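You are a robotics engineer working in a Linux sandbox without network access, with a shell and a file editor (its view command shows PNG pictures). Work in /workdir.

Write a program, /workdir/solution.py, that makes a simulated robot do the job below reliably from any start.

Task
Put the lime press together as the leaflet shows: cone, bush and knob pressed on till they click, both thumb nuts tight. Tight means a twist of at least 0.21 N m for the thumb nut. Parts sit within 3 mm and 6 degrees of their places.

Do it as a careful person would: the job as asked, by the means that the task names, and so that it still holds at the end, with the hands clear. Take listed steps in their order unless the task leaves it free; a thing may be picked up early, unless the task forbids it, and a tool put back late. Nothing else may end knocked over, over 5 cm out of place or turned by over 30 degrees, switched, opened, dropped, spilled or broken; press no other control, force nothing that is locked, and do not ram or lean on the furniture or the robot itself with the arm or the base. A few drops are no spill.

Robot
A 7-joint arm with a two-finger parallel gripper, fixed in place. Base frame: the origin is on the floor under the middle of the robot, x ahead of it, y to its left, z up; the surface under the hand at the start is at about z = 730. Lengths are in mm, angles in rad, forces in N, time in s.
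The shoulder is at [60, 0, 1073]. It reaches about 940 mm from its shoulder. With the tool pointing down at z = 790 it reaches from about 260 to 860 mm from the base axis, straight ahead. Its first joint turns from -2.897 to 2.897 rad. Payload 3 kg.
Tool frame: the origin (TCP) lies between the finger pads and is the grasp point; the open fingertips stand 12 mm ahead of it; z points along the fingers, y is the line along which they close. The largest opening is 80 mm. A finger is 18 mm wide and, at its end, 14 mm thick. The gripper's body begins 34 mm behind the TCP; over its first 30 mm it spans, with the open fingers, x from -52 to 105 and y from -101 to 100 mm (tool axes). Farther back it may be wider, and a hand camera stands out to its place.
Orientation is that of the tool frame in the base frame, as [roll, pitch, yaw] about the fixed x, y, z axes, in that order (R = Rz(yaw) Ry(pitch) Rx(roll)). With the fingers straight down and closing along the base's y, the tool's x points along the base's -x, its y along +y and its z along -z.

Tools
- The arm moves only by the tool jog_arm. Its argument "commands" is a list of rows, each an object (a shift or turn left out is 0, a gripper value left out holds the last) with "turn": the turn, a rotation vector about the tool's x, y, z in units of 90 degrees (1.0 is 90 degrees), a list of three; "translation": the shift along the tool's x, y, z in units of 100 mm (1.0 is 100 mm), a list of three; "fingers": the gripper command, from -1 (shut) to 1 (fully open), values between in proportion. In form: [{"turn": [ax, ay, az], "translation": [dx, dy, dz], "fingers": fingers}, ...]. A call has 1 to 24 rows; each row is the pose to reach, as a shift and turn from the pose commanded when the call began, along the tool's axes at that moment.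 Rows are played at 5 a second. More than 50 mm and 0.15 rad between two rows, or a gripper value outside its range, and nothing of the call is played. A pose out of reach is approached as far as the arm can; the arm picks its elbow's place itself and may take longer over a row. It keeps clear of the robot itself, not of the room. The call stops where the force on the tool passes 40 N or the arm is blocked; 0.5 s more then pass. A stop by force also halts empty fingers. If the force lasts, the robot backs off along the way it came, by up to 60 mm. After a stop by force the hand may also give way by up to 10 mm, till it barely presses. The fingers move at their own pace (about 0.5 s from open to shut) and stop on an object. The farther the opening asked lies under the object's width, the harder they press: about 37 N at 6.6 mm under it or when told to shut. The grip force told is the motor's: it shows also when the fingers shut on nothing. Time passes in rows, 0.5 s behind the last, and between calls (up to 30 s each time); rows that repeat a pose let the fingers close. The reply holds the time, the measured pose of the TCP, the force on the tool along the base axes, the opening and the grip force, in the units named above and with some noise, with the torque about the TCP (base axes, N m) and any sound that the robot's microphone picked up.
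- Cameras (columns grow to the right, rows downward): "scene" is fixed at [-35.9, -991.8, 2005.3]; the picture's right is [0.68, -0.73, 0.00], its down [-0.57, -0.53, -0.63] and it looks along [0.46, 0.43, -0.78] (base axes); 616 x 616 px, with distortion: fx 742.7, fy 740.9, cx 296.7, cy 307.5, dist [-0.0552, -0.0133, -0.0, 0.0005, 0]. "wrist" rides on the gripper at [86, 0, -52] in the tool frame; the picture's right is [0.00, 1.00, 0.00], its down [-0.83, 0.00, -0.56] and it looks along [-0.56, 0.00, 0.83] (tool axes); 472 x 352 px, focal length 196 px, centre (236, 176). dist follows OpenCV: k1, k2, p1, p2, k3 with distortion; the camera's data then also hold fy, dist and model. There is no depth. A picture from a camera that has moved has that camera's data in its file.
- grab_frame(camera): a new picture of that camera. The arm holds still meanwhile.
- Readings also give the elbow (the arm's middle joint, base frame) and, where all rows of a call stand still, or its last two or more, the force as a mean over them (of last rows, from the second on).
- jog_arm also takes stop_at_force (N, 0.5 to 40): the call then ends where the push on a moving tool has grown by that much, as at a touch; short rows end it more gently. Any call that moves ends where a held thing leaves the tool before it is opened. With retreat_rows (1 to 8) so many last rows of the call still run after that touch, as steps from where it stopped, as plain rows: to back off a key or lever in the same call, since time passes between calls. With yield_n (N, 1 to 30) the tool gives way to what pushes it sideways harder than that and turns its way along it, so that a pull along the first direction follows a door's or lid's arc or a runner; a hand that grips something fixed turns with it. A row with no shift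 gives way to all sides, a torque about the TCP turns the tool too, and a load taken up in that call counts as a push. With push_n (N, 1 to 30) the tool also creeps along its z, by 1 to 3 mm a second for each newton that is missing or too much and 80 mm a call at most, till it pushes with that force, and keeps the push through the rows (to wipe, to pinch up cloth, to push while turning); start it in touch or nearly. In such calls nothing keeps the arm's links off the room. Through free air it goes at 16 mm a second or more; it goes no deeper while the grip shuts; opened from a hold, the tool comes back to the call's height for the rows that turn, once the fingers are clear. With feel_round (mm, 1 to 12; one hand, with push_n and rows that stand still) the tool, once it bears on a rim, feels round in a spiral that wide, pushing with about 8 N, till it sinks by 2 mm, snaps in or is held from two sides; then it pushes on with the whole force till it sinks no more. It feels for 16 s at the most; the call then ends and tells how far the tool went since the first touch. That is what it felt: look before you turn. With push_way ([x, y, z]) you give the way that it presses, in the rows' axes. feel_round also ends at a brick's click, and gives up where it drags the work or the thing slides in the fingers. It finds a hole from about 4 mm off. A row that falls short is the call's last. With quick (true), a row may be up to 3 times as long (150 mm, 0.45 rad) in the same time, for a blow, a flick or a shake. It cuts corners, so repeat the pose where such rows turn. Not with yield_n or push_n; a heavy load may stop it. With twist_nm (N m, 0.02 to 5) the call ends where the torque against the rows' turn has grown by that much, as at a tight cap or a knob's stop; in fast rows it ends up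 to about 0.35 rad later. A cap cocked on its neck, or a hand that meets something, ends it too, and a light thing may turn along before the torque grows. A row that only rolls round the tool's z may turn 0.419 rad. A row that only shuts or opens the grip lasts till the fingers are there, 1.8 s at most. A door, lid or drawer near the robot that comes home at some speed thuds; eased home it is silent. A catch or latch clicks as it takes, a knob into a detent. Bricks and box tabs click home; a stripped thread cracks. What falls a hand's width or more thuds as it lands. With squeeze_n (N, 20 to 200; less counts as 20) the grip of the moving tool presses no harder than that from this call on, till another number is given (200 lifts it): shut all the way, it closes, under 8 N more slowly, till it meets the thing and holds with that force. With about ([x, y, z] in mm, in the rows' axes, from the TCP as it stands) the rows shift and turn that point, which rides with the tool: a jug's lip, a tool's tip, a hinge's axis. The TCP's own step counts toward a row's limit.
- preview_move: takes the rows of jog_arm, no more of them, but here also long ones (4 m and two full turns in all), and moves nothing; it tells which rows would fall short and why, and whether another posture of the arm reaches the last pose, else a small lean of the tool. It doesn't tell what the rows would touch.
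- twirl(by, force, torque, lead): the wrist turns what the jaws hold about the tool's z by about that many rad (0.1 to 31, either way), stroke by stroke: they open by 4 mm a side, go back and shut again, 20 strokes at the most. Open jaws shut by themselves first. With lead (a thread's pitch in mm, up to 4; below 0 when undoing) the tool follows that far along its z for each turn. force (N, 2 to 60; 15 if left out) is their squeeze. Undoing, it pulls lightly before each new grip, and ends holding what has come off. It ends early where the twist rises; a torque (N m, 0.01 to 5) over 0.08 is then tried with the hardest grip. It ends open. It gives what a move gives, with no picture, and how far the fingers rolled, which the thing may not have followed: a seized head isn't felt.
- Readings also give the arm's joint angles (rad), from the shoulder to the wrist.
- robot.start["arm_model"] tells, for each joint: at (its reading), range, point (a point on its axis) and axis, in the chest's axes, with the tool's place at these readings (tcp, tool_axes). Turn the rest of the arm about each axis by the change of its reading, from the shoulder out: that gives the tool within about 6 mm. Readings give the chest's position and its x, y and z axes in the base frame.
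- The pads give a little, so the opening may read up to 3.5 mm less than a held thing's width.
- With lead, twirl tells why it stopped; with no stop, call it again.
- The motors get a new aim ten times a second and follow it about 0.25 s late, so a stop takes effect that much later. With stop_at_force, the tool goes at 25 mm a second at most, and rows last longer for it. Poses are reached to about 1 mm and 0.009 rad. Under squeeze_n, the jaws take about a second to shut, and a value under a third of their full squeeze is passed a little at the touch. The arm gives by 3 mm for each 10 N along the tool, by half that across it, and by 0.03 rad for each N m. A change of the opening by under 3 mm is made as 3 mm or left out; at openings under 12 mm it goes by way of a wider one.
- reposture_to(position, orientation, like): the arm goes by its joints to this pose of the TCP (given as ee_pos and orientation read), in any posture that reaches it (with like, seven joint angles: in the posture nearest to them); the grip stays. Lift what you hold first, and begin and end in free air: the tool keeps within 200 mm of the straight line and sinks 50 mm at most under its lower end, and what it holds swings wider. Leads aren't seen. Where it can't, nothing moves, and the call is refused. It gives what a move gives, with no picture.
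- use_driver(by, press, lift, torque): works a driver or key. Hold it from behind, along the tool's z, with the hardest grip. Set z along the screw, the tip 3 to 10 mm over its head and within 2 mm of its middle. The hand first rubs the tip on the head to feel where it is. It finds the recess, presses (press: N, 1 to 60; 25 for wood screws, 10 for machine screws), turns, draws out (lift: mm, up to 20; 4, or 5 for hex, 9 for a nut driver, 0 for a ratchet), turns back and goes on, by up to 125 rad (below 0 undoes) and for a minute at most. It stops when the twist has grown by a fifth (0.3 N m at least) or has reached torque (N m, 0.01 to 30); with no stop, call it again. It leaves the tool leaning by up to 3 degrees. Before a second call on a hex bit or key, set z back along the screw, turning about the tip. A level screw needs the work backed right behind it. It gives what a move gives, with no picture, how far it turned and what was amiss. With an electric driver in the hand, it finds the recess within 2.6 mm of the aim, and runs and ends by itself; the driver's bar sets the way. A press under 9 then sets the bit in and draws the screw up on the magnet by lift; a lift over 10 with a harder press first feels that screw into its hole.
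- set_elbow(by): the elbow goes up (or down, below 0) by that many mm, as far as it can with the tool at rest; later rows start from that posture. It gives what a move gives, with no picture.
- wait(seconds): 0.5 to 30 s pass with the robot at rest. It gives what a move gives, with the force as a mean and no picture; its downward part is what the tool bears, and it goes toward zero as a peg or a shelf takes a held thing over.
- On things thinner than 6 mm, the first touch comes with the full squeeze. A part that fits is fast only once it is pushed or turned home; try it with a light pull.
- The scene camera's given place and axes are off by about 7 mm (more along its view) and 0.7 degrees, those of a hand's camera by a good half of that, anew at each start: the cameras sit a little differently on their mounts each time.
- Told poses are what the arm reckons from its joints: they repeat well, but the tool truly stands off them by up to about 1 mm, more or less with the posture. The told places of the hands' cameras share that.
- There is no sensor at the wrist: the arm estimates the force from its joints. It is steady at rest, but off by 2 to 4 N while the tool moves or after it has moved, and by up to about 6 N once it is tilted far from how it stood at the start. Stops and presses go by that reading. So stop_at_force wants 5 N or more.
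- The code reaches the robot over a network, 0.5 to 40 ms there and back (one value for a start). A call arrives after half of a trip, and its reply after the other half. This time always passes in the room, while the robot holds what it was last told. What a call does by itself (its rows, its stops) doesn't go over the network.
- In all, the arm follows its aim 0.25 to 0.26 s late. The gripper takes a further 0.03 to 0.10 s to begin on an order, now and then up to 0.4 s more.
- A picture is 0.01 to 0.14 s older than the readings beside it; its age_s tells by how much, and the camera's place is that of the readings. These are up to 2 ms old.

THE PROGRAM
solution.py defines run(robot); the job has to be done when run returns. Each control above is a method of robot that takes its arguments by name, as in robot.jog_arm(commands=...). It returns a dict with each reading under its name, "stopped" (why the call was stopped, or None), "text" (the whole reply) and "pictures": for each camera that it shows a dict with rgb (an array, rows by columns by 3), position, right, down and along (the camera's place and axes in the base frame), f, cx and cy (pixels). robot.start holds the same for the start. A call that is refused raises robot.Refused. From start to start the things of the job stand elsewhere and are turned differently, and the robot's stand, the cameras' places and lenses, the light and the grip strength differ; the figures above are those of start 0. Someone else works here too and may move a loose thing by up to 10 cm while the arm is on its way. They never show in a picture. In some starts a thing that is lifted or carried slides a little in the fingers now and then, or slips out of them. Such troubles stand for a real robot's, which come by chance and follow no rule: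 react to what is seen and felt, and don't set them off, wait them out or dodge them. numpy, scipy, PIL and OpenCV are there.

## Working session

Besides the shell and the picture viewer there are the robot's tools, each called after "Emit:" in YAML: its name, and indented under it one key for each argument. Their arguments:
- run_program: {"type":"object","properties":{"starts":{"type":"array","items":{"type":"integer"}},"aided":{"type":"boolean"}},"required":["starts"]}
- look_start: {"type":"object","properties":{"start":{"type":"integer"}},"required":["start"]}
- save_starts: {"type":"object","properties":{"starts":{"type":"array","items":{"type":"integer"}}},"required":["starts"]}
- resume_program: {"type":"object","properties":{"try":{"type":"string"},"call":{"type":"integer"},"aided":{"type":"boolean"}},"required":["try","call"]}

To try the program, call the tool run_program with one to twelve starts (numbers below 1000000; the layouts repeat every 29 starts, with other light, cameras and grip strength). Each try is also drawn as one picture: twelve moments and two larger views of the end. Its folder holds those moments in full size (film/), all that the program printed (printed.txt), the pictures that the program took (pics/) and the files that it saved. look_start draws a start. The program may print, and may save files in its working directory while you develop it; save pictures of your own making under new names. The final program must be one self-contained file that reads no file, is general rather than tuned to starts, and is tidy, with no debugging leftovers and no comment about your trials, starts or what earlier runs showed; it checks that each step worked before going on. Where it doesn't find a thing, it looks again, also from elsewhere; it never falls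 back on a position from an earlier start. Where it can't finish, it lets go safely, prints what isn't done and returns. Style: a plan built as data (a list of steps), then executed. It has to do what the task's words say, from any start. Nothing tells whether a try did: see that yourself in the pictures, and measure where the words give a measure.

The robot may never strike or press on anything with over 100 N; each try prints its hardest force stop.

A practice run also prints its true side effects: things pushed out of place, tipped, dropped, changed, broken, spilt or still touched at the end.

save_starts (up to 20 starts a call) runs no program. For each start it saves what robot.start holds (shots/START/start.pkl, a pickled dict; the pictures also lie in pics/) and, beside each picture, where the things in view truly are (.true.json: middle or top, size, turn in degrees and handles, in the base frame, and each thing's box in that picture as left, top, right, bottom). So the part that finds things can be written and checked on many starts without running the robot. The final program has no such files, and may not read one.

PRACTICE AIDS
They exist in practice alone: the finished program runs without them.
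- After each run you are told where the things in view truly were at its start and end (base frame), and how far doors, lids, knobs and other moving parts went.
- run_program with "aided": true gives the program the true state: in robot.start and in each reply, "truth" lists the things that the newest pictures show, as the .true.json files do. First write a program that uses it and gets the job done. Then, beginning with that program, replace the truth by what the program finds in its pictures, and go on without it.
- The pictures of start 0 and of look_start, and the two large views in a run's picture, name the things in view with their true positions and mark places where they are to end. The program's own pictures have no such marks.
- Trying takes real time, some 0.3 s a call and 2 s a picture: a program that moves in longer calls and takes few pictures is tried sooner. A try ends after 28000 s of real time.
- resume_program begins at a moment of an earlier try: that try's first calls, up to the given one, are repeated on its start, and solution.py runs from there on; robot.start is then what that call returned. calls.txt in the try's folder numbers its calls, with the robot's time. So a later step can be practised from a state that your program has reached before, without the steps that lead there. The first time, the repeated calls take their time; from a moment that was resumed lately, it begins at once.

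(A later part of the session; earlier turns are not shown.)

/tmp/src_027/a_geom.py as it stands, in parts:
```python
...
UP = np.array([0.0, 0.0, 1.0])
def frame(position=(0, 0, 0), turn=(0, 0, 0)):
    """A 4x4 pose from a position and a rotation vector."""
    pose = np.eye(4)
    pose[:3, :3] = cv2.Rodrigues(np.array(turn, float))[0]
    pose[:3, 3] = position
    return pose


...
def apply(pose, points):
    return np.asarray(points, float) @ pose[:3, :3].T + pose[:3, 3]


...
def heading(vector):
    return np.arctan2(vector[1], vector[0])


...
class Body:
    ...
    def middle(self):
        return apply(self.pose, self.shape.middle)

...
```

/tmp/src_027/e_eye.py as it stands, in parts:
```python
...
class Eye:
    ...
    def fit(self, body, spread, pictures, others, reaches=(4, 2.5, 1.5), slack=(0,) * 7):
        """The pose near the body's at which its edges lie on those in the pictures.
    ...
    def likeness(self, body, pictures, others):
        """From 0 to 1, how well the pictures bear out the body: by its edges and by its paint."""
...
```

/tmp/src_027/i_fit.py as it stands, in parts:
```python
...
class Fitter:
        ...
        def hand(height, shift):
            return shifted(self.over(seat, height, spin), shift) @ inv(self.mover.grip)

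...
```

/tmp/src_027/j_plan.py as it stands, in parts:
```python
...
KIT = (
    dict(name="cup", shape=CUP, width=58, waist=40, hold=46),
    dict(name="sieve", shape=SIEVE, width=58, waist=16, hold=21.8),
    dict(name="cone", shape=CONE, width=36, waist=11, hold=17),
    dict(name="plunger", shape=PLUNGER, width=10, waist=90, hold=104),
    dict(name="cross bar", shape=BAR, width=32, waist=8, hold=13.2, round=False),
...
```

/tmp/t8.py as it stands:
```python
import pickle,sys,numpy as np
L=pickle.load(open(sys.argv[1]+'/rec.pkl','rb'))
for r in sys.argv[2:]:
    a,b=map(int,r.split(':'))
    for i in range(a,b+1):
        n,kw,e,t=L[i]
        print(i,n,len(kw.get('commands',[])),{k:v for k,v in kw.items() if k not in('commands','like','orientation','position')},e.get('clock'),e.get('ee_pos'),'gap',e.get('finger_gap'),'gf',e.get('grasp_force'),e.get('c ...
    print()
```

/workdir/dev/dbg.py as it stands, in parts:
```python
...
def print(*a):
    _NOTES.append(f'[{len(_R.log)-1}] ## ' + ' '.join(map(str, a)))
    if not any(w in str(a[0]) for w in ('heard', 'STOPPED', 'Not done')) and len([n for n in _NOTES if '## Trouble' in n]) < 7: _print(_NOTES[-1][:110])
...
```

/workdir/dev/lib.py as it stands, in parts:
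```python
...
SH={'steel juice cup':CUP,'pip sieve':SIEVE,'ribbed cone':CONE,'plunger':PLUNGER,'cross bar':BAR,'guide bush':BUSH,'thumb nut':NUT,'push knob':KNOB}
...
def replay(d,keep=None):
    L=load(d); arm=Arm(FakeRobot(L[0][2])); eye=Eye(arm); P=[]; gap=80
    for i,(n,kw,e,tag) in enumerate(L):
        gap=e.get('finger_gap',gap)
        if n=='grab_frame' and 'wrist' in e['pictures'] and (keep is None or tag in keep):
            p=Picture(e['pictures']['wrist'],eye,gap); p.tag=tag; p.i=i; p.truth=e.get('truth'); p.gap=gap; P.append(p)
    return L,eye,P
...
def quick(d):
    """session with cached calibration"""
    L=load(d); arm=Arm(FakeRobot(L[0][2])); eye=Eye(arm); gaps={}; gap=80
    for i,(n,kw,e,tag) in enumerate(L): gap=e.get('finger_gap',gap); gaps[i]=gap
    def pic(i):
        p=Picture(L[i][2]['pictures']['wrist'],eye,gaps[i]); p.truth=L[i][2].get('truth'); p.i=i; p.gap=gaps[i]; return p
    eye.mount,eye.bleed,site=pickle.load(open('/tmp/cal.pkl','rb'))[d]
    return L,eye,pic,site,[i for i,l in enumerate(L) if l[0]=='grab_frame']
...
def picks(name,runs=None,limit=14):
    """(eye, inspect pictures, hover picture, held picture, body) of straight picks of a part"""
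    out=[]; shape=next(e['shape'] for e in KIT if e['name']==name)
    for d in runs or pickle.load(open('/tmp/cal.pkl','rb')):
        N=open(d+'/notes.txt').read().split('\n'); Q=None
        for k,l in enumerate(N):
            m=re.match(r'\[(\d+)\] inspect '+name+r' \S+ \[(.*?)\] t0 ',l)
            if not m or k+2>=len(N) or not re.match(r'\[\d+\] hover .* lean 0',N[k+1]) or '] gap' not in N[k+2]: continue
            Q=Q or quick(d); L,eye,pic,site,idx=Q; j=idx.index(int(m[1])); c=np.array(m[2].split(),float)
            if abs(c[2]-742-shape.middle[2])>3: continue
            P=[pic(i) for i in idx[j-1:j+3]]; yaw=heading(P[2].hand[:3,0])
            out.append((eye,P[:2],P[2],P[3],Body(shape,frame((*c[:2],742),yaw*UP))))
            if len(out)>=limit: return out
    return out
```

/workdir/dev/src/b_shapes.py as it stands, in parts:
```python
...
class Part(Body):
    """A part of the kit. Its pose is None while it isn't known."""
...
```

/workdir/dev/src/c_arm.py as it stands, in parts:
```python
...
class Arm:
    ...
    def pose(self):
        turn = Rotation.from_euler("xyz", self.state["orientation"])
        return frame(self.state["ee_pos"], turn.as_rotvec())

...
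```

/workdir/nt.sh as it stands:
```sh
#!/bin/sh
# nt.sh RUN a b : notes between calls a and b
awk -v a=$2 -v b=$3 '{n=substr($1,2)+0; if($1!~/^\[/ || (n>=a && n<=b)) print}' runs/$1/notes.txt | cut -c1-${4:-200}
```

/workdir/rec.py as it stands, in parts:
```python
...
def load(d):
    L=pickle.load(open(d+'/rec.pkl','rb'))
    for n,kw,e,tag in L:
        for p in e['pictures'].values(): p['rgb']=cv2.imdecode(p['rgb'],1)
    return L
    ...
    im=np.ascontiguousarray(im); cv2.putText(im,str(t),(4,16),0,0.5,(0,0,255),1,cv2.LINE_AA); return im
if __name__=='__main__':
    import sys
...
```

```bash
cd /workdir && cat > /tmp/t30.py <<'EOF'
exec(open('/workdir/dev/lib.py').read())
NM={e['name']:e for e in KIT}; TN={v:k for k,v in SH.items()}
def holds(d):
    """episodes: (name, inspect idx, hover idx, grip call, held pictures idx)"""
    N=open(d+'/notes.txt').read().split('\n'); out=[]
    L,eye,pic,site,idx=quick(d)
    for k,l in enumerate(N):
        m=re.match(r'\[(\d+)\] inspect (.*?) 0\.\d+ \[(.*?)\] t0 ',l)
        if not m or k+2>=len(N) or not re.match(r'\[\d+\] hover .* lean 0',N[k+1]) or '] gap' not in N[k+2]: continue
        j=idx.index(int(m[1])); g=int(re.match(r'\[(\d+)',N[k+2])[1]); gap=L[g][2]['finger_gap']; H=[]
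        for i in range(g+1,len(L)):
            if abs(L[i][2].get('finger_gap',gap)-gap)>3: break
            if i in idx: H.append(i)
        out.append((m[2],np.array(m[3].split(),float),idx[j-1:j+1],idx[j+1],g,H))
    return (L,eye,pic,site,idx),out
if __name__=='__main__':
  R={}
  for d in [d for d in pickle.load(open('/tmp/cal.pkl','rb')) if '027' in d or '026' in d]:
    (L,eye,pic,site,idx),E=holds(d)
    for name,c,I,h,g,H in E:
        part=Part(pose=None,**NM[name]); sh=part.shape
        if abs(c[2]-742-sh.middle[2])>3 or not H: continue
        ph=pic(h); yaw=heading(ph.hand[:3,0]); part.pose=frame((*c[:2],742),yaw*UP)
        part.pose=eye.fit(part,(5,5,0,0,0,0 if part.round else .1),[pic(i) for i in I],[],(4,2,1.5))
        p2=eye.fit(part,(3,3,0,0,0,0 if part.round else .03),[ph],[],(6,3,2,1.5))
        e=L[g][2]; hand=frame(e['ee_pos'],Rotation.from_euler('xyz',e['orientation']).as_rotvec())
        def geo(T):
            grip=inv(hand)@T; tilt=np.arctan2(grip[0,2],grip[2,2]); return frame(apply(grip,sh.middle)*(1,0,1),(0,tilt,0))@frame(-sh.middle)
        G=geo(p2); G1=geo(part.pose); row=[]
        for i in H:
            p=pic(i); T=[t for t in p.truth if t['name']==TN[sh]]
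            if not T: continue
            t=min(T,key=lambda t:norm(t['centre']-p.hand[:3,3])); tr=apply(inv(p.hand),t['centre'])
            f=inv(p.hand)@eye.fit(Body(sh,p.hand@G),(1.5,.4,.3,0,0,0),[p],[],(4,2.5,1.5))
            row.append((apply(G1,sh.middle)-tr,apply(G,sh.middle)-tr,apply(f,sh.middle)-tr,eye.likeness(Body(sh,p.hand@G),[p],[]),eye.likeness(Body(sh,p.hand@f),[p],[])))
        if row: R.setdefault(name,[]).append((d[5:],row))
  for n,v in R.items():
    print(n)
    for d,row in v: print(f'  {d:12s} insp',row[0][0].round(1),'hover',row[0][1].round(1),'| fit-geo x',np.array([r[2][0]-r[1][0] for r in row[:5]]).round(1),'y',np.array([r[2][1]-r[1][1] for r in row[:5]]).round(1),'L',np.array([r[4] for r in row[:5]]).round(2),'geo-true last',row[-1][1].round(1))
EOF
python3 /tmp/t30.py
```

```text
cup
  026_start2   insp [-0.9  1.6  0.4] hover [-0.3  1.6  0.4] | fit-geo x [-0.8 -0.9 -0.9] y [-0. -0. -0.] L [0.69 0.77 0.74] geo-true last [0.4 0.7 0.6]
  026_start5   insp [0.1 0.4 0.3] hover [0.6 0.4 0.3] | fit-geo x [-1.1 -1.4 -1.2] y [ 0.1 -0.   0.1] L [0.76 0.2  0.23] geo-true last [  2.4   0.5 -24.9]
  027_start0   insp [ 0.3 -0.1  0.3] hover [ 0.8 -0.1  0.3] | fit-geo x [-1.4 -1.6 -1.7] y [ 0.1  0.1 -0.1] L [0.73 0.78 0.66] geo-true last [ 1.  -0.5  0. ]
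  027_start2   insp [0.1 1.2 0.4] hover [0.7 1.2 0.4] | fit-geo x [-1.1 -1.2 -1.2] y [-0.  -0.1 -0. ] L [0.66 0.76 0.73] geo-true last [1.2 0.8 0. ]
  027_start20  insp [-0.5  0.8  0.5] hover [0.2 0.8 0.5] | fit-geo x [-0.9 -1.1 -1. ] y [0.2 0.1 0.2] L [0.61 0.75 0.71] geo-true last [1.3 1.3 0.4]
  027_start23  insp [-1.   0.3  0.1] hover [-1.5  0.3  0.1] | fit-geo x [ 0.1 -0.  -0.1] y [0.  0.  0.1] L [0.78 0.81 0.75] geo-true last [-0.4  0.3 -0. ]
  027_start25  insp [ 0.1  1.2 -0. ] hover [ 0.3  1.2 -0. ] | fit-geo x [-0.8 -0.8 -0.8] y [0.2 0.1 0.1] L [0.61 0.74 0.67] geo-true last [ 0.4  0.6 -0.4]
  027_start7   insp [-1.6 -0.8  0.2] hover [-1.5 -0.8  0.2] | fit-geo x [-0.5 -0.5 -0.6] y [-0.  0.  0.] L [0.78 0.81 0.77] geo-true last [-1.2  0.6  0.8]
sieve
  026_start2   insp [0.9 0.7 0.1] hover [0.8 0.7 0.1] | fit-geo x [0.3 0.1 0.2] y [-0. -0. -0.] L [0.56 0.71 0.63] geo-true last [1.1 0.3 0.5]
  026_start5   insp [-0.6  0.4  0.3] hover [-0.8  0.4  0.3] | fit-geo x [0.2 0.1 0.3] y [0.2 0.1 0.1] L [0.59 0.71 0.71] geo-true last [-0.2  0.8  0.4]
  027_start0   insp [-1.1 -0.6 -0. ] hover [-0.2 -0.6 -0. ] | fit-geo x [ 0.3 -0.1  0. ] y [0.1 0.  0. ] L [0.74 0.72 0.69] geo-true last [-0.1 -1.   0.1]
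  027_start2   insp [ 1.1  0.4 -0. ] hover [ 1.4  0.4 -0. ] | fit-geo x [-0.1 -0.2 -0.1] y [-0. -0. -0.] L [0.59 0.69 0.62] geo-true last [ 1.5  0.4 -1. ]
  027_start20  insp [1.3 1.1 0.5] hover [1.4 1.1 0.5] | fit-geo x [-0.4 -0.9 -0.9] y [-0.1 -0.  -0. ] L [0.68 0.66 0.62] geo-true last [1.2 1.2 0.2]
  027_start23  insp [-1.2  0.6 -0.1] hover [-1.4  0.6 -0.1] | fit-geo x [1.  0.7 0.8] y [0.  0.  0.1] L [0.7  0.72 0.69] geo-true last [-1.5  0.4 -0.3]
  027_start25  insp [-0.2  1.1  0.1] hover [-0.2  1.1  0.1] | fit-geo x [0.6 0.1 0.2] y [0.  0.1 0. ] L [0.68 0.65 0.63] geo-true last [-0.7  0.8  0.3]
  027_start7   insp [-1.7 -0.5  0.3] hover [-2.2 -0.5  0.3] | fit-geo x [0.6 0.9 1. ] y [0.2 0.  0. ] L [0.58 0.66 0.67] geo-true last [-1.4  0.  -0. ]
cone
  026_start2   insp [ 1.   0.7 -0.7] hover [ 1.1  0.7 -0.7] | fit-geo x [-0.3  0.1  0.1] y [0.  0.1 0.1] L [0.71 0.73 0.74] geo-true last [ 0.8  0.8 -0.2]
  026_start5   insp [-0.5  0.5 -0.4] hover [-0.6  0.5 -0.4] | fit-geo x [0.5 0.3 0.4] y [0.2 0.3 0.3] L [0.71 0.77 0.77] geo-true last [-0.6  0.4 -0.5]
  027_start0   insp [-1.5 -0.5 -0.8] hover [-0.8 -0.5 -0.8] | fit-geo x [0.4 0.8 0.7 0.7] y [ 0.1  0.1 -0.   0. ] L [0.71 0.77 0.73 0.74] geo-true last [-1.3 -0.5 -0.6]
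  027_start2   insp [ 0.9  0.6 -0.6] hover [ 0.9  0.6 -0.6] | fit-geo x [-0.2  0.4  0.3] y [-0.  -0.1 -0.1] L [0.74 0.72 0.72] geo-true last [ 0.5  0.9 -1. ]
  027_start20  insp [ 1.3  0.3 -0.4] hover [ 2.   0.3 -0.4] | fit-geo x [-1.3 -0.9 -1. ] y [0.2 0.2 0.2] L [0.73 0.72 0.73] geo-true last [ 1.8  0.6 -0.9]
  027_start23  insp [-2.1  0.7 -0.5] hover [-1.8  0.7 -0.5] | fit-geo x [0.6 1.  0.8] y [-0.  -0.1  0. ] L [0.69 0.74 0.69] geo-true last [-1.3  0.2 -0.6]
  027_start25  insp [ 0.4  1.  -0.5] hover [ 0.4  1.  -0.5] | fit-geo x [-0.3  0.2  0.3] y [0.1 0.2 0.1] L [0.63 0.74 0.73] geo-true last [ 0.4  0.6 -0.5]
  027_start7   insp [-1.7  0.  -0.3] hover [-2.2  0.  -0.3] | fit-geo x [0.7 1.2 1.1 1.1] y [ 0.1 -0.  -0.  -0.1] L [0.77 0.76 0.76 0.76] geo-true last [-2.2 -0.3 -0.7]
plunger
  026_start2   insp [ 1.3 -0.3  0.3] hover [ 0.8 -0.3  0.3] | fit-geo x [ 0.1 -0. ] y [ 0.4 -0.1] L [0.66 0.84] geo-true last [-0.3  0.6  0.2]
  026_start5   insp [-0.4  0.5  0.3] hover [0.3 0.5 0.3] | fit-geo x [-0.2 -0.4] y [-0.  -0.1] L [0.75 0.79] geo-true last [ 0.7  1.  -0.2]
  027_start0   insp [ 0.4 -0.6  0.3] hover [ 0.5 -0.6  0.3] | fit-geo x [-0.5 -0.7] y [0.4 0.2] L [0.69 0.83] geo-true last [0.5 0.  0.3]
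  027_start2   insp [ 0.3 -0.1 -0.6] hover [ 0.7 -0.1 -0.6] | fit-geo x [-0.2 -0.3] y [-0.1 -0.1] L [0.7  0.84] geo-true last [ 0.8  0.7 -0.2]
  027_start20  insp [ 0.7 -0.7  0.7] hover [-0.2 -0.7  0.7] | fit-geo x [-0.2 -0.2] y [ 0.2 -0.1] L [0.82 0.83] geo-true last [-0.7 -0.7  0.6]
  027_start23  insp [-0.1 -0.6  0.5] hover [-0.6 -0.6  0.5] | fit-geo x [0.8 0.8] y [0.2 0.1] L [0.82 0.84] geo-true last [-1.2 -1.2  0.2]
  027_start25  insp [0.  0.6 0.6] hover [0.  0.6 0.6] | fit-geo x [-0.3 -0.2] y [0.1 0. ] L [0.75 0.78] geo-true last [ 0.3  0.4 -0.1]
  027_start7   insp [ 0.9 -0.2  0.4] hover [ 1.3 -0.2  0.4] | fit-geo x [-0.5 -0.4] y [0.1 0.1] L [0.8  0.85] geo-true last [ 1.  -1.   0.6]
cross bar
  026_start2   insp [0.1 1.6 0.1] hover [-0.1  1.6  0.1] | fit-geo x [-0.2 -0.2 -0.3] y [-0.1 -0.1 -0.1] L [0.65 0.63 0.61] geo-true last [0.3 0.9 0.1]
  026_start5   insp [0.5 0.7 0.1] hover [-0.1  0.7  0.1] | fit-geo x [0.3 0.3 0.3] y [-0.  0.  0.] L [0.72 0.66 0.67] geo-true last [-0.7  0.8  0.2]
  027_start0   insp [ 0.9 -1.2 -0.1] hover [ 1.2 -1.2 -0.1] | fit-geo x [-1.3 -1.2 -1.3] y [ 0.  -0.  -0.1] L [0.61 0.73 0.76] geo-true last [ 1.5 -0.6 -0.5]
  027_start2   insp [ 0.3  1.6 -0.1] hover [ 0.1  1.6 -0.1] | fit-geo x [-0.3 -0.2 -0.3] y [-0.1 -0.1 -0.1] L [0.65 0.63 0.62] geo-true last [0.8 0.9 0.3]
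  027_start20  insp [1.7 0.6 0. ] hover [1.5 0.6 0. ] | fit-geo x [-1.  -1.  -0.9 -0.9 -0.9] y [-0. -0. -0. -0. -0.] L [0.67 0.67 0.63 0.66 0.62] geo-true last [1.4 0.6 0.3]
  027_start23  insp [-1.7  0.3 -0. ] hover [-2.7  0.3 -0. ] | fit-geo x [1.  0.4 0.4] y [-0.  -0.1 -0.1] L [0.74 0.6  0.62] geo-true last [-1.5  0.3 -0.5]
  027_start25  insp [-0.1  0.4 -0.2] hover [-0.2  0.4 -0.2] | fit-geo x [0.  0.1 0.1] y [0.2 0.2 0.1] L [0.61 0.75 0.66] geo-true last [-0.4  0.6 -0.3]
  027_start7   insp [ 0.6 -1.  -0.2] hover [ 0.4 -1.  -0.2] | fit-geo x [-0.3 -0.2 -0.2] y [ 0.  0. -0.] L [0.59 0.74 0.7 ] geo-true last [ 0.8 -0.8 -0. ]
bush
  026_start2   insp [0.3 0.2 0.3] hover [0.6 0.2 0.3] | fit-geo x [ 0.1 -0.4] y [-0.  0.] L [0.92 0.93] geo-true last [0.3 0.6 0.4]
  026_start5   insp [ 0.4 -0.2  0.6] hover [-0.  -0.2  0.6] | fit-geo x [-0.3 -0.6] y [0.1 0. ] L [0.9  0.99] geo-true last [0.3 0.1 0.1]
  027_start2   insp [0.7 0.2 0.2] hover [1.  0.2 0.2] | fit-geo x [-0.2 -0.5 -0.7 -0.8 -0.9] y [-0. -0. -0. -0. -0.] L [0.91 0.95 0.97 0.98 0.99] geo-true last [0.1 1.1 0.9]
  027_start20  insp [ 1.3 -0.3  0.9] hover [ 1.3 -0.3  0.9] | fit-geo x [-0.4 -1.2] y [0.1 0.1] L [0.91 0.9 ] geo-true last [ 1.4 -0.5 -0. ]
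  027_start20  insp [1.2 0.2 0.9] hover [2.3 0.2 0.9] | fit-geo x [-1.2 -1.7] y [0.  0.1] L [0.88 0.93] geo-true last [2.5 0.6 0.7]
  027_start23  insp [ 1.1 -0.7  0.5] hover [ 1.1 -0.7  0.5] | fit-geo x [-0.6 -0.9] y [-0.  -0.1] L [0.85 0.94] geo-true last [ 0.4 -0.7 -0.1]
  027_start25  insp [-1.   1.4  0. ] hover [-1.3  1.4  0. ] | fit-geo x [0.9 0.4] y [0.  0.1] L [0.84 0.94] geo-true last [-0.8  0.4 -0.3]
  027_start7   insp [-1.3 -1.5  0.6] hover [-1.5 -1.5  0.6] | fit-geo x [0.5 0.1] y [-0.1  0. ] L [0.83 0.94] geo-true last [-2.5 -0.6 -0.4]
thumb nut
  026_start2   insp [0.9 1.3 0.3] hover [1.2 1.3 0.3] | fit-geo x [ 1.7 -0.6] y [ 0.1 -0. ] L [0.5  0.77] geo-true last [1.3 0.8 0.4]
  026_start5   insp [ 0.5 -0.1  0.5] hover [ 0.3 -0.1  0.5] | fit-geo x [-0.6 -0.8] y [ 0.1 -0. ] L [0.49 0.78] geo-true last [-0.4  0.1  0.5]
  026_start5   insp [ 1.2  0.5 -0.3] hover [ 0.8  0.5 -0.3] | fit-geo x [-0.  -0.5] y [0.  0.1] L [0.56 0.9 ] geo-true last [ 0.7  0.7 -0. ]
  027_start2   insp [0.7 0.4 0.7] hover [1.  0.4 0.7] | fit-geo x [ 0.7 -0.5] y [-0.  -0.1] L [0.48 0.76] geo-true last [1.  1.  0.4]
  027_start2   insp [-0.   0.4  0.3] hover [0.2 0.4 0.3] | fit-geo x [ 0.1 -0.3 -0.3 -0.3] y [-0.1 -0.   0.   0. ] L [0.46 0.88 0.86 0.87] geo-true last [ 1.   1.1 -0.6]
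  027_start20  insp [0.5 0.  1. ] hover [0.4 0.  1. ] | fit-geo x [-0.5 -0.8] y [0.1 0.1] L [0.39 0.89] geo-true last [-0.4  0.2  0.3]
  027_start20  insp [1.  0.1 0.7] hover [1.2 0.1 0.7] | fit-geo x [-0.5 -1.1] y [0.1 0.1] L [0.5  0.88] geo-true last [1.9 0.3 0.4]
  027_start20  insp [2.4 0.8 0.8] hover [1.9 0.8 0.8] | fit-geo x [ 1.7 -1. ] y [0.  0.1] L [0.56 0.95] geo-true last [1.3 0.6 0.3]
  027_start23  insp [-1.2 -1.2 -0.6] hover [-1.5 -1.2 -0.6] | fit-geo x [0.5 0.2] y [0.1 0. ] L [0.4  0.84] geo-true last [-1.6 -0.8  0.5]
  027_start23  insp [ 0.8 -0.7  0.5] hover [ 0.7 -0.7  0.5] | fit-geo x [ 0.2 -0.1 -1.  -1.  -1. ] y [ 0. -0. -0. -0. -0.] L [0.45 0.91 0.61 0.61 0.61] geo-true last [-0.5 -0.6  1.1]
  027_start23  insp [-1.7  0.2 -0.6] hover [-2.6  0.2 -0.6] | fit-geo x [1.7 1.5 1.4 1.4 1.3] y [ 0. -0. -0. -0. -0.] L [0.54 0.88 0.9  0.9  0.89] geo-true last [-2.   0.2  0.2]
  027_start7   insp [-0.6  0.3  0.9] hover [-0.9  0.3  0.9] | fit-geo x [-0.5 -0.3 -0.3 -0.4] y [ 0.  0. -0.  0.] L [0.54 0.83 0.83 0.84] geo-true last [-0.3 -0.1  0.3]
  027_start7   insp [ 0.  -0.3  0.7] hover [ 0.  -0.3  0.7] | fit-geo x [-0.  -0.4 -0.4 -0.7 -1. ] y [-0. -0. -0. -0. -0.] L [0.62 0.92 0.92 0.92 0.91] geo-true last [0.4 0.  0.1]
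  027_start7   insp [ 1.  -1.   0.5] hover [ 0.3 -1.   0.5] | fit-geo x [-1.1  0.2] y [-0.1 -0.1] L [0.42 0.8 ] geo-true last [ 0.1 -0.8  0.5]
knob
  026_start5   insp [ 0.4 -0.3  0.8] hover [ 0.3 -0.3  0.8] | fit-geo x [-0.7 -1.3] y [ 0.  -0.1] L [0.84 0.85] geo-true last [ 0.2 -0.1  0.7]
  027_start2   insp [-0.3  0.6  0.4] hover [-0.2  0.6  0.4] | fit-geo x [-0.2] y [0.1] L [0.81] geo-true last [-0.2  0.6  0.4]
  027_start2   insp [ 1.3  0.6 -0.6] hover [ 1.7  0.6 -0.6] | fit-geo x [-1.  -1.3] y [0.1 0. ] L [0.7  0.84] geo-true last [ 0.5  0.4 -0.3]
  027_start20  insp [ 1.2 -0.1 -0.5] hover [ 1.4 -0.1 -0.5] | fit-geo x [-1.6 -2.1] y [0.2 0.1] L [0.77 0.91] geo-true last [ 1.4 -0.5  0.1]
  027_start23  insp [-1.6 -0.1  0.8] hover [-1.9 -0.1  0.8] | fit-geo x [ 0.  -0.1] y [-0.   0.1] L [0.78 0.8 ] geo-true last [-2.  -0.   0.8]
  027_start7   insp [ 1.1 -0.3  0.6] hover [ 0.1 -0.3  0.7] | fit-geo x [-0.1 -0.6] y [ 0.1 -0.1] L [0.82 0.82] geo-true last [ 1.2 -0.6  0.9]
```

```bash
cd /workdir && grep -h -E "insert|mate|line up" runs/027_start*/notes.txt runs/026*/notes.txt | grep -v "short by -\?0\.[0-9] " | head -120; ./nt.sh 027_start7 200 330 | cut -c1-200 | head -70
```

```text
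[44] line up -60 drop 0 cost 0.04
[75] line up -60 drop 0 cost 0.22
[76] mate 0.47 [-0.06  0.53]
[78] mate 0.32 [0.27 0.61]
[105] line up 60 drop 5 cost 2.3
[106] mate 0.64 [-0.32  0.23]
[108] mate 0.8 [-0.55  0.05]
[110] insert [-1.82  1.17] short by 2.8 [-2.3, -0.8, 3.3]
[112] mate 0.79 [-0.47 -0.3 ]
[147] line up -15 drop 0 cost 0.02
[148] mate 0.76 [-0.44 -0.02]
[173] line up -90 drop 9 cost 3.22
[65] line up 60 drop 0 cost 0.06
[92] line up 60 drop 0 cost 0.2
[93] mate 0.74 [-0.04 -0.75]
[95] mate 0.55 [ 0.15 -0.54]
[121] line up 75 drop 5 cost 2.3
[122] mate 0.75 [-0.26 -0.2 ]
[124] mate 0.73 [-0.22 -0.09]
[160] line up 15 drop 0 cost 0.02
[161] mate 0.89 [-0.26 -0.41]
[205] line up 90 drop 9 cost 3.17
[235] line up 90 drop 0 cost 0.56
[236] mate 0.84 [0.35 0.42]
[239] insert [0.75 0.07] short by 9.2 [-2.1, 0.8, -0.8]
[241] mate 0.87 [0.24 0.28]
[244] insert [ 0.65 -0.15] short by 9.3 [-2.1, 1.0, -0.8]
[246] mate 0.84 [-0.37  0.05]
[249] insert [ 0.03 -1.47] short by 9.2 [-1.7, 0.0, -1.2]
[251] mate 0.86 [-0.88 -0.78]
[254] insert [-0.22 -0.44] short by 9.2 [-0.7, -0.5, -1.7]
[256] mate 0.81 [-0.82 -0.58]
[259] insert [-1.24 -1.18] short by 8.7 [-0.8, -0.4, -0.6]
[261] mate 0.84 [-1.46 -0.57]
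[264] insert [ 0.1  -1.23] short by 8.7 [-0.1, -0.9, -1.4]
[266] mate 0.82 [-0.87 -1.23]
[268] insert [-1.63 -3.18] short by 52.6 [-2.0, -0.7, 0.0]
[270] mate 0.82 [-0.96 -0.91]
[310] line up 90 drop 0 cost 2.12
[311] mate 0.9 [-0.04 -0.13]
[313] insert [-0.07 -0.14] short by 1.8 [-2.6, 0.6, 2.0]
[434] line up 90 drop 0 cost 2.17
[435] mate 0.91 [ 0.01 -0.26]
[437] insert [-0.   -0.27] short by 6.1 [-3.1, -0.4, 0.7]
[439] mate 0.9 [-0.03 -0.39]
[441] insert [ 0.01 -0.4 ] short by 6.4 [-1.4, 0.2, -1.7]
[443] mate 0.84 [-0.01 -0.35]
[445] insert [-0.01 -1.36] short by 1.8 [0.6, 0.4, -0.2]
[528] line up 15 drop 0 cost 0.47
[529] mate 0.7 [-0.87 -0.28]
[65] line up 120 drop 0 cost 0.04
[94] line up 120 drop 0 cost 0.19
[95] mate 0.67 [0.31 0.14]
[97] mate 0.55 [0.35 0.15]
[99] insert [ 1.51 -0.92] short by 1.8 [-4.3, -0.5, 3.0]
[122] line up 60 drop 7 cost 2.9
[123] mate 0.57 [-0.09  0.63]
[125] mate 0.82 [-0.05  0.12]
[127] insert [ 0.86 -1.43] short by 1.8 [-0.4, 1.4, 3.6]
[161] line up -60 drop 0 cost 0.02
[162] mate 0.72 [ 0.11 -0.02]
[165] insert [ 1.51 -0.73] short by 1.3 [-0.5, -0.2, 1.6]
[301] line up 90 drop 10 cost 3.49
[309] insert [0. 0.] short by 16.5 [-1.8, -1.2, 0.8]
[318] insert [0. 0.] short by -1.3 [-2.1, -1.2, -0.1]
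[341] line up 90 drop 0 cost 0.65
[342] mate 0.87 [0.5  0.28]
[345] insert [1.11 0.11] short by 1.3 [-2.9, -1.4, 1.1]
[423] line up 90 drop 0 cost 2.17
[424] mate 0.75 [-0.1   0.06]
[426] insert [-0.11  0.04] short by 2.2 [-0.6, -1.6, 1.9]
[465] line up 90 drop 0 cost 2.15
[466] mate 0.79 [-0.09  0.23]
[468] insert [-0.1   0.24] short by 2.2 [-1.5, -0.7, 1.8]
[529] line up 15 drop 0 cost 0.47
[530] mate 0.61 [ 0.15 -0.34]
[532] insert [1.28 0.2 ] short by 1.0 [0.7, 0.6, 2.6]
[66] line up 60 drop 0 cost 0.02
[98] line up 120 drop 0 cost 0.19
[99] mate 0.73 [-0.03  0.44]
[101] mate 0.48 [-0.07  0.23]
[103] insert [0.49 0.85] short by 1.1 [-0.9, -1.6, 2.3]
[128] line up 60 drop 5 cost 2.32
[129] mate 0.7 [-0.27  0.03]
[131] mate 0.7 [ 0.07 -1.21]
[166] line up -75 drop 0 cost 0.02
[167] mate 0.79 [0.41 0.35]
[192] line up 90 drop 8 cost 2.93
[222] line up -90 drop 0 cost 0.63
[223] mate 0.79 [ 0.81 -0.49]
[226] insert [ 1.01 -0.13] short by 1.0 [-0.9, 0.0, 1.9]
[263] line up 180 drop 0 cost 2.16
[264] mate 0.83 [-0.43 -0.37]
[266] insert [-0.47 -0.38] short by 1.8 [1.4, -1.1, 1.3]
[303] line up -15 drop 0 cost 2.16
[304] mate 0.94 [-0.11  0.13]
[306] insert [-0.09  0.09] short by 6.2 [-1.8, -0.3, 0.7]
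[308] mate 0.96 [-0.78 -0.34]
[310] insert [-0.78 -0.41] short by 2.8 [-3.2, -3.7, 5.1]
[312] mate 0.86 [-0.07  0.04]
[314] insert [-0.93 -0.47] short by 2.7 [0.4, -0.8, 4.6]
[316] mate 0.87 [-0.5  -0.12]
[318] insert [0.37 0.33] short by 2.8 [-1.5, -3.1, 6.9]
[320] mate 0.79 [-0.14  0.2 ]
[322] insert [-0.62  1.06] short by 2.7 [-0.5, -0.3, 4.3]
[324] mate 0.85 [-0.31  0.05]
[326] insert [ 0.18 -0.84] short by 2.5 [-2.8, -3.0, 3.6]
[328] mate 0.83 [-0.06  0.29]
[330] insert [-1.7   0.77] short by 2.8 [-1.5, -2.4, 7.0]
[332] mate 0.85 [-0.26  0.06]
[334] insert [ 1.39 -0.43] short by 2.7 [-1.5, -1.8, 0.1]
[336] mate 0.82 [0.23 0.26]
[338] insert [-0.21 -1.37] short by 2.8 [-1.0, -1.6, 2.2]
[340] mate 0.76 [-0.13  0.12]
[342] insert [0.31 1.77] short by 3.0 [-0.5, -2.2, 2.8]
[373] line up 90 drop 0 cost 2.14
[374] mate 0.88 [-0.05  0.09]
[376] insert [-0.06  0.07] short by 7.5 [-0.8, 0.0, 1.0]
[378] mate 0.67 [-0.83  1.02]
[380] insert [-0.87  1.06] short by 7.4 [-0.1, -3.2, 2.1]
[201] sits cross bar [0.63 0.63] [-0.33  0.47  0.  ] [-0.45  0.48  0.3 ] [680.9 -48.5 898.3] t1 (true [681.0, -50.0, 898.0] t0)
[205] inspect bush 0.66 [463.4 -88.  744.6] t90 (true [464.0, -89.0, 744.0] t90)
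[208] hover 0.85 [-0.16 -0.24  0.19] cost 5.03 lean 14
[211] gap 26.6
[214] stage [527.75 251.56 760.37] cost 2.07 tilt 8
[224] inspect bush 0.9 [529.3 251.9 752.9] t0 (true [530.0, 251.0, 752.0] t0)
[227] hover 0.89 [ 0.09 -0.25  0.  ] cost 0.08 lean 0
[230] gap 27.4
[234] line up 90 drop 0 cost 0.67
[235] mate 0.87 [ 0.24 -0.2 ]
[238] insert [-0.89 -0.53] short by 1.3 [-0.3, -1.3, 4.2]
[245] sits bush [0.45 0.54] [ 0.96 -0.45  0.  ] [0.27 0.08 1.63] [681.9 -48.6 907.1] t2 (true [682.0, -50.0, 906.0] t0)
[247] hover 0.64 [0.86 0.09 0.  ] cost 0.44 lean 0
[254] ##   [254] heard snap in jog_arm
[254] pressed 928.3 [-3.9, -0.8, 24.2] True
[260] sits bush [0.64 0.67] [0.36 0.63 0.  ] [0.46 0.43 0.92] [682.2 -48.7 905.4] t1 (true [683.0, -50.0, 905.0] t0)
[260] after True
[264] inspect thumb nut 0.57 [ 689.6 -296.7  751.7] t0 (true [690.0, -297.0, 750.0] t0)
[267] hover 0.67 [0.23 0.97 0.  ] cost 0.08 lean 0
[270] gap 29.2
[275] line up 15 drop 0 cost 2.16
[276] mate 0.94 [0.45 0.22]
[278] insert [0.47 0.22] short by 7.8 [0.8, -1.0, 2.0]
[280] mate 0.88 [-0.3   0.05]
[282] insert [-0.3   0.03] short by 6.6 [0.0, -0.7, 2.0]
[284] mate 0.94 [-0.26  0.  ]
[286] insert [-1.23 -0.27] short by 2.3 [0.0, -1.6, 4.2]
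[292] sits thumb nut [0.57 0.7 ] [0.51 0.36 0.  ] [ 0.46 -0.06  1.65] [ 681.7 -117.2  921.2] t1 (true [682.0, -118.0, 920.0] t0)
[294] hover 0.57 [-1.19  1.53  0.  ] cost 0.21 lean 0
[299] twirl [ 682.3 -117.7  922.6] None 12.008 [0.9, -0.5, 0.8]
[300] twirl [ 681.9 -117.5  919.1] None 12.008 [1.8, -0.8, 0.0]
[301] twirl [ 681.7 -117.5  917.7] None 12.008 [1.1, -1.7, -0.9]
[302] twirl [ 681.5 -117.4  917.4] the twist at the wrist rose to the torque asked for 1.902 [1.6, -0.9, 0.6]
[308] sits thumb nut [0.48 0.63] [-0.1   0.56  0.  ] [-0.17  0.29  1.56] [ 681.1 -117.4  914.1] t2 (true [682.0, -118.0, 912.0] t0)
[313] inspect thumb nut 0.69 [521.7  40.6 750.7] t0 (true [522.0, 40.0, 750.0] t0)
[316] hover 0.63 [0.35 0.43 0.  ] cost 0.08 lean 0
[319] gap 29.2
[324] line up 0 drop 0 cost 2.19
[325] mate 0.66 [0.91 0.19]
[327] insert [0.95 0.15] short by 7.4 [0.9, -1.4, 1.9]
[329] mate 0.65 [0.62 0.23]
cpu 151 pics 125 calls 460
```

```bash
cd /workdir && grep -n -E "##|knob" runs/027_start2/notes.txt | cut -c1-220 | tail -22; grep -n -B12 -A6 "isn't tight" runs/027_start20/notes.txt | cut -c1-200 | head -60
```

```text
5:[27] find knob 0.81 [ 644.3 -339.4  757.1] t0 (true [644.0, -339.0, 757.0] t0)
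38:[140] ##   [140] heard snap in jog_arm
83:[288] ##   [288] heard snap in jog_arm
125:[407] ##   [407] STOPPED jog_arm: stopped in row 19: the force on the tool passed its limit at 40 N (the readings are from after the stop); the commanded pose is now the measured one F=[-2.2, -0.2, 0.2] p=[769.5, -10
126:[407] ## Trouble: a move ended early: stopped in row 19: the force on the tool passed its limit at 40 N (the readings are from after the stop); the commanded pose is now the measured one
146:[472] inspect knob 0.79 [ 644.  -339.2  757.6] t0 (true [644.0, -339.0, 757.0] t0)
149:[483] ##   [483] STOPPED reposture_to: the held thing left the tool; the commanded pose is now the measured one F=[-1.2, 11.4, 1.1] p=[735.1, -45.4, 962.1]
150:[483] ##   [483] heard thud in reposture_to
151:[483] ## Trouble: the knob slipped out of the fingers
153:[492] find knob 0.83 [736.9 -75.7 757.1] t0 (true [737.0, -76.0, 757.0] t0)
154:[497] inspect knob 0.81 [736.7 -75.9 757.6] t0 (true [737.0, -76.0, 757.0] t0)
158:[517] inspect knob 0.85 [582.1 259.  757.5] t0 (true [582.0, 259.0, 757.0] t0)
164:[537] sits knob [0.83 0.86] [-0.05 -0.32  0.  ] [-0.05 -0.27 -0.44] [732.1  49.4 953.6] t1 (true [732.0, 50.0, 954.0] t0)
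166:[545] ##   [545] heard snap in jog_arm
168:[550] sits knob [0.85 0.85] [ 0.43 -0.56  0.  ] [ 0.42 -0.58  0.02] [732.4  49.3 952.5] t0 (true [733.0, 50.0, 952.0] t0)
170:[551] ## The lime press is put together.
127-[460] gap 29.0
128-[465] line up 90 drop 0 cost 2.15
129-[466] mate 0.79 [-0.09  0.23]
130-[468] insert [-0.1   0.24] short by 2.2 [-1.5, -0.7, 1.8]
131-[474] sits thumb nut [0.74 0.74] [-0.08  0.91  0.  ] [-0.01  0.9   0.26] [576.  529.7 919.8] t0 (true [575.0, 530.0, 920.0] t0)
132-[476] hover 0.64 [-0.62 -1.01  0.  ] cost 0.21 lean 0
133-[481] twirl [575.7 529.5 923.5] None 12.008 [-0.6, 0.0, -0.2]
134-[482] twirl [575.8 529.5 921.6] None 12.008 [-2.6, -0.9, -1.5]
135-[483] twirl [575.1 530.2 919.5] None 12.008 [-1.2, -1.0, -0.3]
136-[484] twirl [574.9 530.7 919.1] None 10.123 [-1.2, -1.0, -0.6]
137-[485] twirl [574.9 530.9 919. ] None 12.008 [-1.3, -0.7, 1.3]
138-[491] sits thumb nut [0.69 0.7 ] [-0.4   0.18  0.  ] [-0.59  0.27 -0.02] [576.  530.6 912.5] t2 (true [576.0, 531.0, 912.0] t0)
139:[491] ## Trouble: the thumb nut isn't tight
140-[500] stock 0.7 0.69 [0.07 0.  ]
141-[502] hover 0.45 [ 0.56 -0.83  0.  ] cost 0.25 lean 0
142-[507] twirl [576.  532.  921.4] the twist at the wrist rose to the torque asked for 9.268 [-1.0, -1.4, -0.9]
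143-[513] sits thumb nut [0.67 0.69] [-0.33  0.42  0.  ] [-0.51  0.48  0.05] [576.  531.7 912.5] t3 (true [576.0, 532.0, 912.0] t0)
144-[518] inspect knob 0.7 [680.5 225.8 757.3] t0 (true [680.0, 227.0, 757.0] t0)
145-[521] hover 0.71 [0.04 0.2  0.  ] cost 0.08 lean 0
```

```bash
cd /workdir && python3 /tmp/t8.py runs/027_start2 400:409 | cut -c1-260; python3 /tmp/t8.py runs/027_start2 474:485 | cut -c1-260; python3 /tmp/t8.py runs/027_start20 480:487 | cut -c1-300; python3 /tmp/t8.py runs/027_start20 505:509 | cut -c1-300; ./nt.sh 027_start2 370 420 | cut -c1-200
```

```text
400 jog_arm 1 {} 956.0 [777.3, -207.1, 940.0] gap 0.0 gf 34.3 [-0.5, 0.4, -0.9]  
401 reposture_to 0 {} 961.7 [859.3, -72.2, 830.5] gap 0.0 gf 34.9 [-2.1, -0.5, -1.3]  
402 grab_frame 0 {'camera': 'wrist'} None None gap None gf None None  
403 jog_arm 1 {} 962.5 [858.5, -72.8, 830.3] gap 0.0 gf 35.2 [-2.3, -0.1, -1.9]  
404 jog_arm 2 {} 963.4 [858.7, -72.6, 792.7] gap 0.0 gf 35.1 [-2.0, -0.8, -1.1]  
405 jog_arm 7 {'stop_at_force': 6} 965.1 [858.8, -73.3, 776.2] gap 0.0 gf 34.3 [-2.0, -0.4, -1.1]  stopped in row 6: the force on the tool changed by
406 jog_arm 1 {} 965.8 [858.8, -73.3, 776.1] gap 0.0 gf 34.2 [-1.4, -1.0, 1.9]  
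407 jog_arm 21 {} 969.9 [769.5, -109.5, 776.3] gap 0.0 gf 0.0 [-2.2, -0.2, 0.2]  stopped in row 19: the force on the tool passed it
408 jog_arm 8 {'stop_at_force': 15} 972.0 [770.0, -109.3, 805.2] gap 0.0 gf 0.0 [-2.2, -0.5, -1.0]  
409 jog_arm 2 {} 973.8 [770.0, -109.2, 864.9] gap 0.0 gf 0.1 [-1.5, 0.3, -0.6]  

474 reposture_to 0 {} 1249.7 [643.9, -339.5, 883.8] gap 54.2 gf 0.0 [-0.6, 3.0, -1.3]  
475 jog_arm 3 {} 1250.8 [644.3, -339.1, 823.4] gap 54.2 gf 0.1 [-2.2, 2.6, -0.2]  
476 grab_frame 0 {'camera': 'wrist'} None None gap None gf None None  
477 jog_arm 1 {} 1251.6 [644.2, -339.0, 823.4] gap 54.2 gf 0.1 [-2.3, 2.5, -0.4]  
478 jog_arm 16 {'stop_at_force': 10} 1255.3 [644.1, -339.5, 762.9] gap 54.2 gf 0.1 [-2.9, 0.4, 0.2]  
479 jog_arm 1 {} 1256.2 [644.0, -339.5, 762.9] gap 36.7 gf 45.1 [-2.8, 0.3, 0.2]  
480 grab_frame 0 {'camera': 'wrist'} None None gap None gf None None  
481 jog_arm 3 {} 1257.4 [644.1, -339.3, 788.3] gap 36.7 gf 44.8 [-1.2, 1.9, -2.0]  
482 jog_arm 4 {} 1259.9 [643.4, -339.8, 877.9] gap 36.7 gf 45.7 [-2.0, 0.1, -3.4]  
483 reposture_to 0 {} 1261.4 [735.1, -45.4, 962.1] gap 0.0 gf 33.2 [-1.2, 11.4, 1.1] thud the held thing left the tool; the commanded pose i
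484 jog_arm 8 {'stop_at_force': 15} 1263.5 [734.2, -59.6, 989.2] gap 0.0 gf 33.0 [-1.0, 1.8, -0.2]  
485 reposture_to 0 {} 1266.1 [432.2, -74.8, 1173.2] gap 0.0 gf 32.9 [-1.0, 0.3, 0.3]  

480 jog_arm 6 {'stop_at_force': 8.0} 910.3 [575.1, 528.8, 925.9] gap 38.9 gf 0.0 [-1.2, -0.8, 0.3]  
481 twirl 0 {'by': 12, 'force': 15, 'torque': 0.4, 'lead': 1.25} 952.0 [575.7, 529.5, 923.5] gap 45.5 gf 0.1 [-0.6, 0.0, -0.2]  
482 twirl 0 {'by': 12, 'force': 15, 'torque': 0.4, 'lead': 1.25} 992.6 [575.8, 529.5, 921.6] gap 44.6 gf 0.0 [-2.6, -0.9, -1.5]  
483 twirl 0 {'by': 12, 'force': 15, 'torque': 0.4, 'lead': 1.25} 1041.1 [575.1, 530.2, 919.5] gap 44.6 gf 0.1 [-1.2, -1.0, -0.3]  
484 twirl 0 {'by': 12, 'force': 15, 'torque': 0.4, 'lead': 1.25} 1103.4 [574.9, 530.7, 919.1] gap 44.9 gf 0.0 [-1.2, -1.0, -0.6]  
485 twirl 0 {'by': 12, 'force': 15, 'torque': 0.4, 'lead': 1.25} 1158.3 [574.9, 530.9, 919.0] gap 45.2 gf 0.1 [-1.3, -0.7, 1.3]  
486 jog_arm 1 {} 1159.6 [574.9, 530.9, 918.9] gap 41.2 gf 0.1 [-1.3, -0.4, 1.2]  
487 jog_arm 2 {} 1160.5 [575.3, 530.0, 964.6] gap 41.2 gf 0.0 [1.5, -1.1, -0.2]  

505 jog_arm 1 {} 1186.3 [576.6, 529.7, 939.2] gap 39.9 gf 0.1 [-0.1, -1.5, -1.2]  
506 jog_arm 6 {'stop_at_force': 8.0} 1188.1 [577.5, 529.7, 919.3] gap 39.9 gf 0.1 [-0.3, -1.1, -0.7]  
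507 twirl 0 {'by': 12, 'force': 15, 'torque': 0.4, 'lead': 1.25} 1239.2 [576.0, 532.0, 921.4] gap 45.5 gf 0.1 [-1.0, -1.4, -0.9]  the twist at the wrist rose to the torque asked fo
508 jog_arm 1 {} 1239.9 [576.1, 532.0, 921.4] gap 41.6 gf 0.2 [-0.8, -1.4, -0.9]  
509 jog_arm 2 {} 1240.8 [575.6, 531.6, 966.7] gap 41.6 gf 0.0 [0.0, 1.7, 0.1]  

[374] inspect thumb nut 0.02 [ 759.8 -127.4  750. ] t180 (true [855.0, -74.0, 750.0] t0)
[374] find thumb nut 0.45 [854.7 -75.1 752.3] t0 (true [855.0, -74.0, 750.0] t0)
[379] inspect thumb nut 0.58 [855.1 -74.2 751.2] t0 (true [855.0, -74.0, 750.0] t0)
[382] hover 0.39 [-0.5  -0.62  0.  ] cost 2.84 lean 36
[385] draw [-110.87  -45.92    0.  ] [ 0.12  0.04 -5.63] [-1.8, 0.7, -1.3]
[386] pressing [-2.1, 1.0, 0.7]
[387] drawn [-1.8, 0.7, 0.0]
[394] inspect thumb nut 0.01 [ 773.7 -126.3  736.3] t101 (true [852.0, -76.0, 750.0] t0)
[394] find thumb nut 0.6 [851.6 -77.8 752.7] t0 (true [852.0, -76.0, 750.0] t0)
[399] inspect thumb nut 0.59 [852.1 -76.6 751. ] t0 (true [852.0, -76.0, 750.0] t0)
[402] hover 0.37 [-0.49 -0.63  0.  ] cost 2.57 lean 31
[405] draw [-110.87  -45.92    0.  ] [-0.05 -0.45 -4.02] [-2.0, -0.4, -1.1]
[406] pressing [-1.4, -1.0, 1.9]
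[407] ##   [407] STOPPED jog_arm: stopped in row 19: the force on the tool passed its limit at 40 N (the readings are from after the stop); the commanded pose is now the measured one F=[-2.2, -0.2, 0.
[407] ## Trouble: a move ended early: stopped in row 19: the force on the tool passed its limit at 40 N (the readings are from after the stop); the commanded pose is now the measured one
[417] stock 0.68 0.67 [ 0.08 -0.03]
[417] find thumb nut 0.75 [ 765.4 -111.6  750.6] t0 (true [765.0, -112.0, 750.0] t0)
cpu 364 pics 146 calls 552
```

```bash
cd /workdir && sed -n 478,487p runs/027_start20/calls.txt | cut -c1-200; cat > solution.py <<'EOF'
def run(robot):
    for k in range(3):
        r = robot.twirl(by=12, force=28, torque=0.4, lead=1.25)
        print(r['text'][:900])
        if r['stopped']: break
    r = robot.twirl(by=3, force=28, torque=0.4, lead=1.25)
    print(r['text'][:900])
EOF
```

```text
478 907.6 s jog_arm
479 908.5 s jog_arm
480 910.3 s jog_arm
481 952.0 s twirl
482 992.6 s twirl
483 1041.1 s twirl
484 1103.4 s twirl
485 1158.3 s twirl
486 1159.6 s jog_arm
487 1160.5 s jog_arm
```

Emit:
resume_program:
  try: "027_start20"
  call: 483
  aided: true

```text
start 20: the program ran to its end; ended at 1109 s after 2 calls; force stops 0; side effects: none; picture: runs/028_start20/film.png
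truly, at the start (base frame, mm): steel juice cup middle [403.0, 796.0, 772.0], turned 173.0 degrees; pip sieve middle [534.0, 385.0, 754.0], turned -110.0 degrees; plunger middle [462.0, 693.0, 804.0], turned -30.0 degrees; cross bar middle [843.0, 362.0, 748.0], turned -45.0 degrees; ribbed cone middle [302.0, 668.0, 760.0], turned 49.0 degrees; guide bush middle [797.0, 250.0, 752.0], turned 13.0 degrees; thumb nut middle [819.0, 184.0, 750.0], turned -20.0 degrees; thumb nut middle [771.0, 310.0, 750.0], turned 143.0 degrees; push knob middle [680.0, 227.0, 757.0], turned -125.0 degrees
truly, at the end (base frame, mm): steel juice cup middle [625.0, 482.0, 786.0], turned 112.0 degrees; pip sieve middle [625.0, 482.0, 820.0], turned -124.0 degrees; plunger middle [624.0, 482.0, 884.0], turned -45.0 degrees; cross bar middle [624.0, 482.0, 898.0], turned -45.0 degrees; guide bush middle [624.0, 482.0, 905.0], turned 119.0 degrees; thumb nut middle [671.0, 434.0, 912.0], turned 39.0 degrees; thumb nut middle [575.0, 530.0, 912.0], turned 129.0 degrees; push knob middle [680.0, 227.0, 757.0], turned -125.0 degrees; press stand middle [623.0, 482.0, 829.0], turned -45.0 degrees; white board middle [609.0, 468.0, 742.0], turned -45.0 degrees
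clock: 1090.7
ee_pos: [575.8, 530.4, 919.2]
orientation: [3.141, -0.005, 0.455]
contact_force: [-2.3, -0.9, 1.1]
mean force: [-2.39, -1.17, 0.97]
ft_torque: [0.03, -0.08, -0.14]
finger_gap: 44.6
grasp_force: 0.0
joint angles: [0.351, 0.873, 0.654, 1.316, -0.546, 1.126, -2.536]
elbow: [310.0, 144.9, 1226.0]
chest position: [-0.0, -0.0, 1072.9]
chest axes: [[1.0, 0.0, 0.0], [0.0, 1.0, 0.0], [0.0, 0.0, 1.0]]
fingers rolled: 5.114
strokes: 6
stopped: the twist at the wrist rose to the torque asked for
clock: 1109.3
ee_pos: [576.6, 531.7, 919.1]
orientation: [-3.141, 0.005, -2.597]
contact_force: [0.3, 0.2, 1.9]
mean force: [0.78, 0.48, 1.66]
ft_torque: [0.11, 0.12, -0.09]
finger_gap: 44.2
grasp_force: 0.0
joint angles: [0.693, 0.768, 0.148, 1.326, -0.12, 1.051, 0.316]
elbow: [265.9, 186.9, 1243.9]
chest position: [-0.0, -0.0, 1072.9]
chest axes: [[1.0, 0.0, 0.0], [0.0, 1.0, 0.0], [0.0, 0.0, 1.0]]
fingers rolled: 3.002
strokes: 3
```

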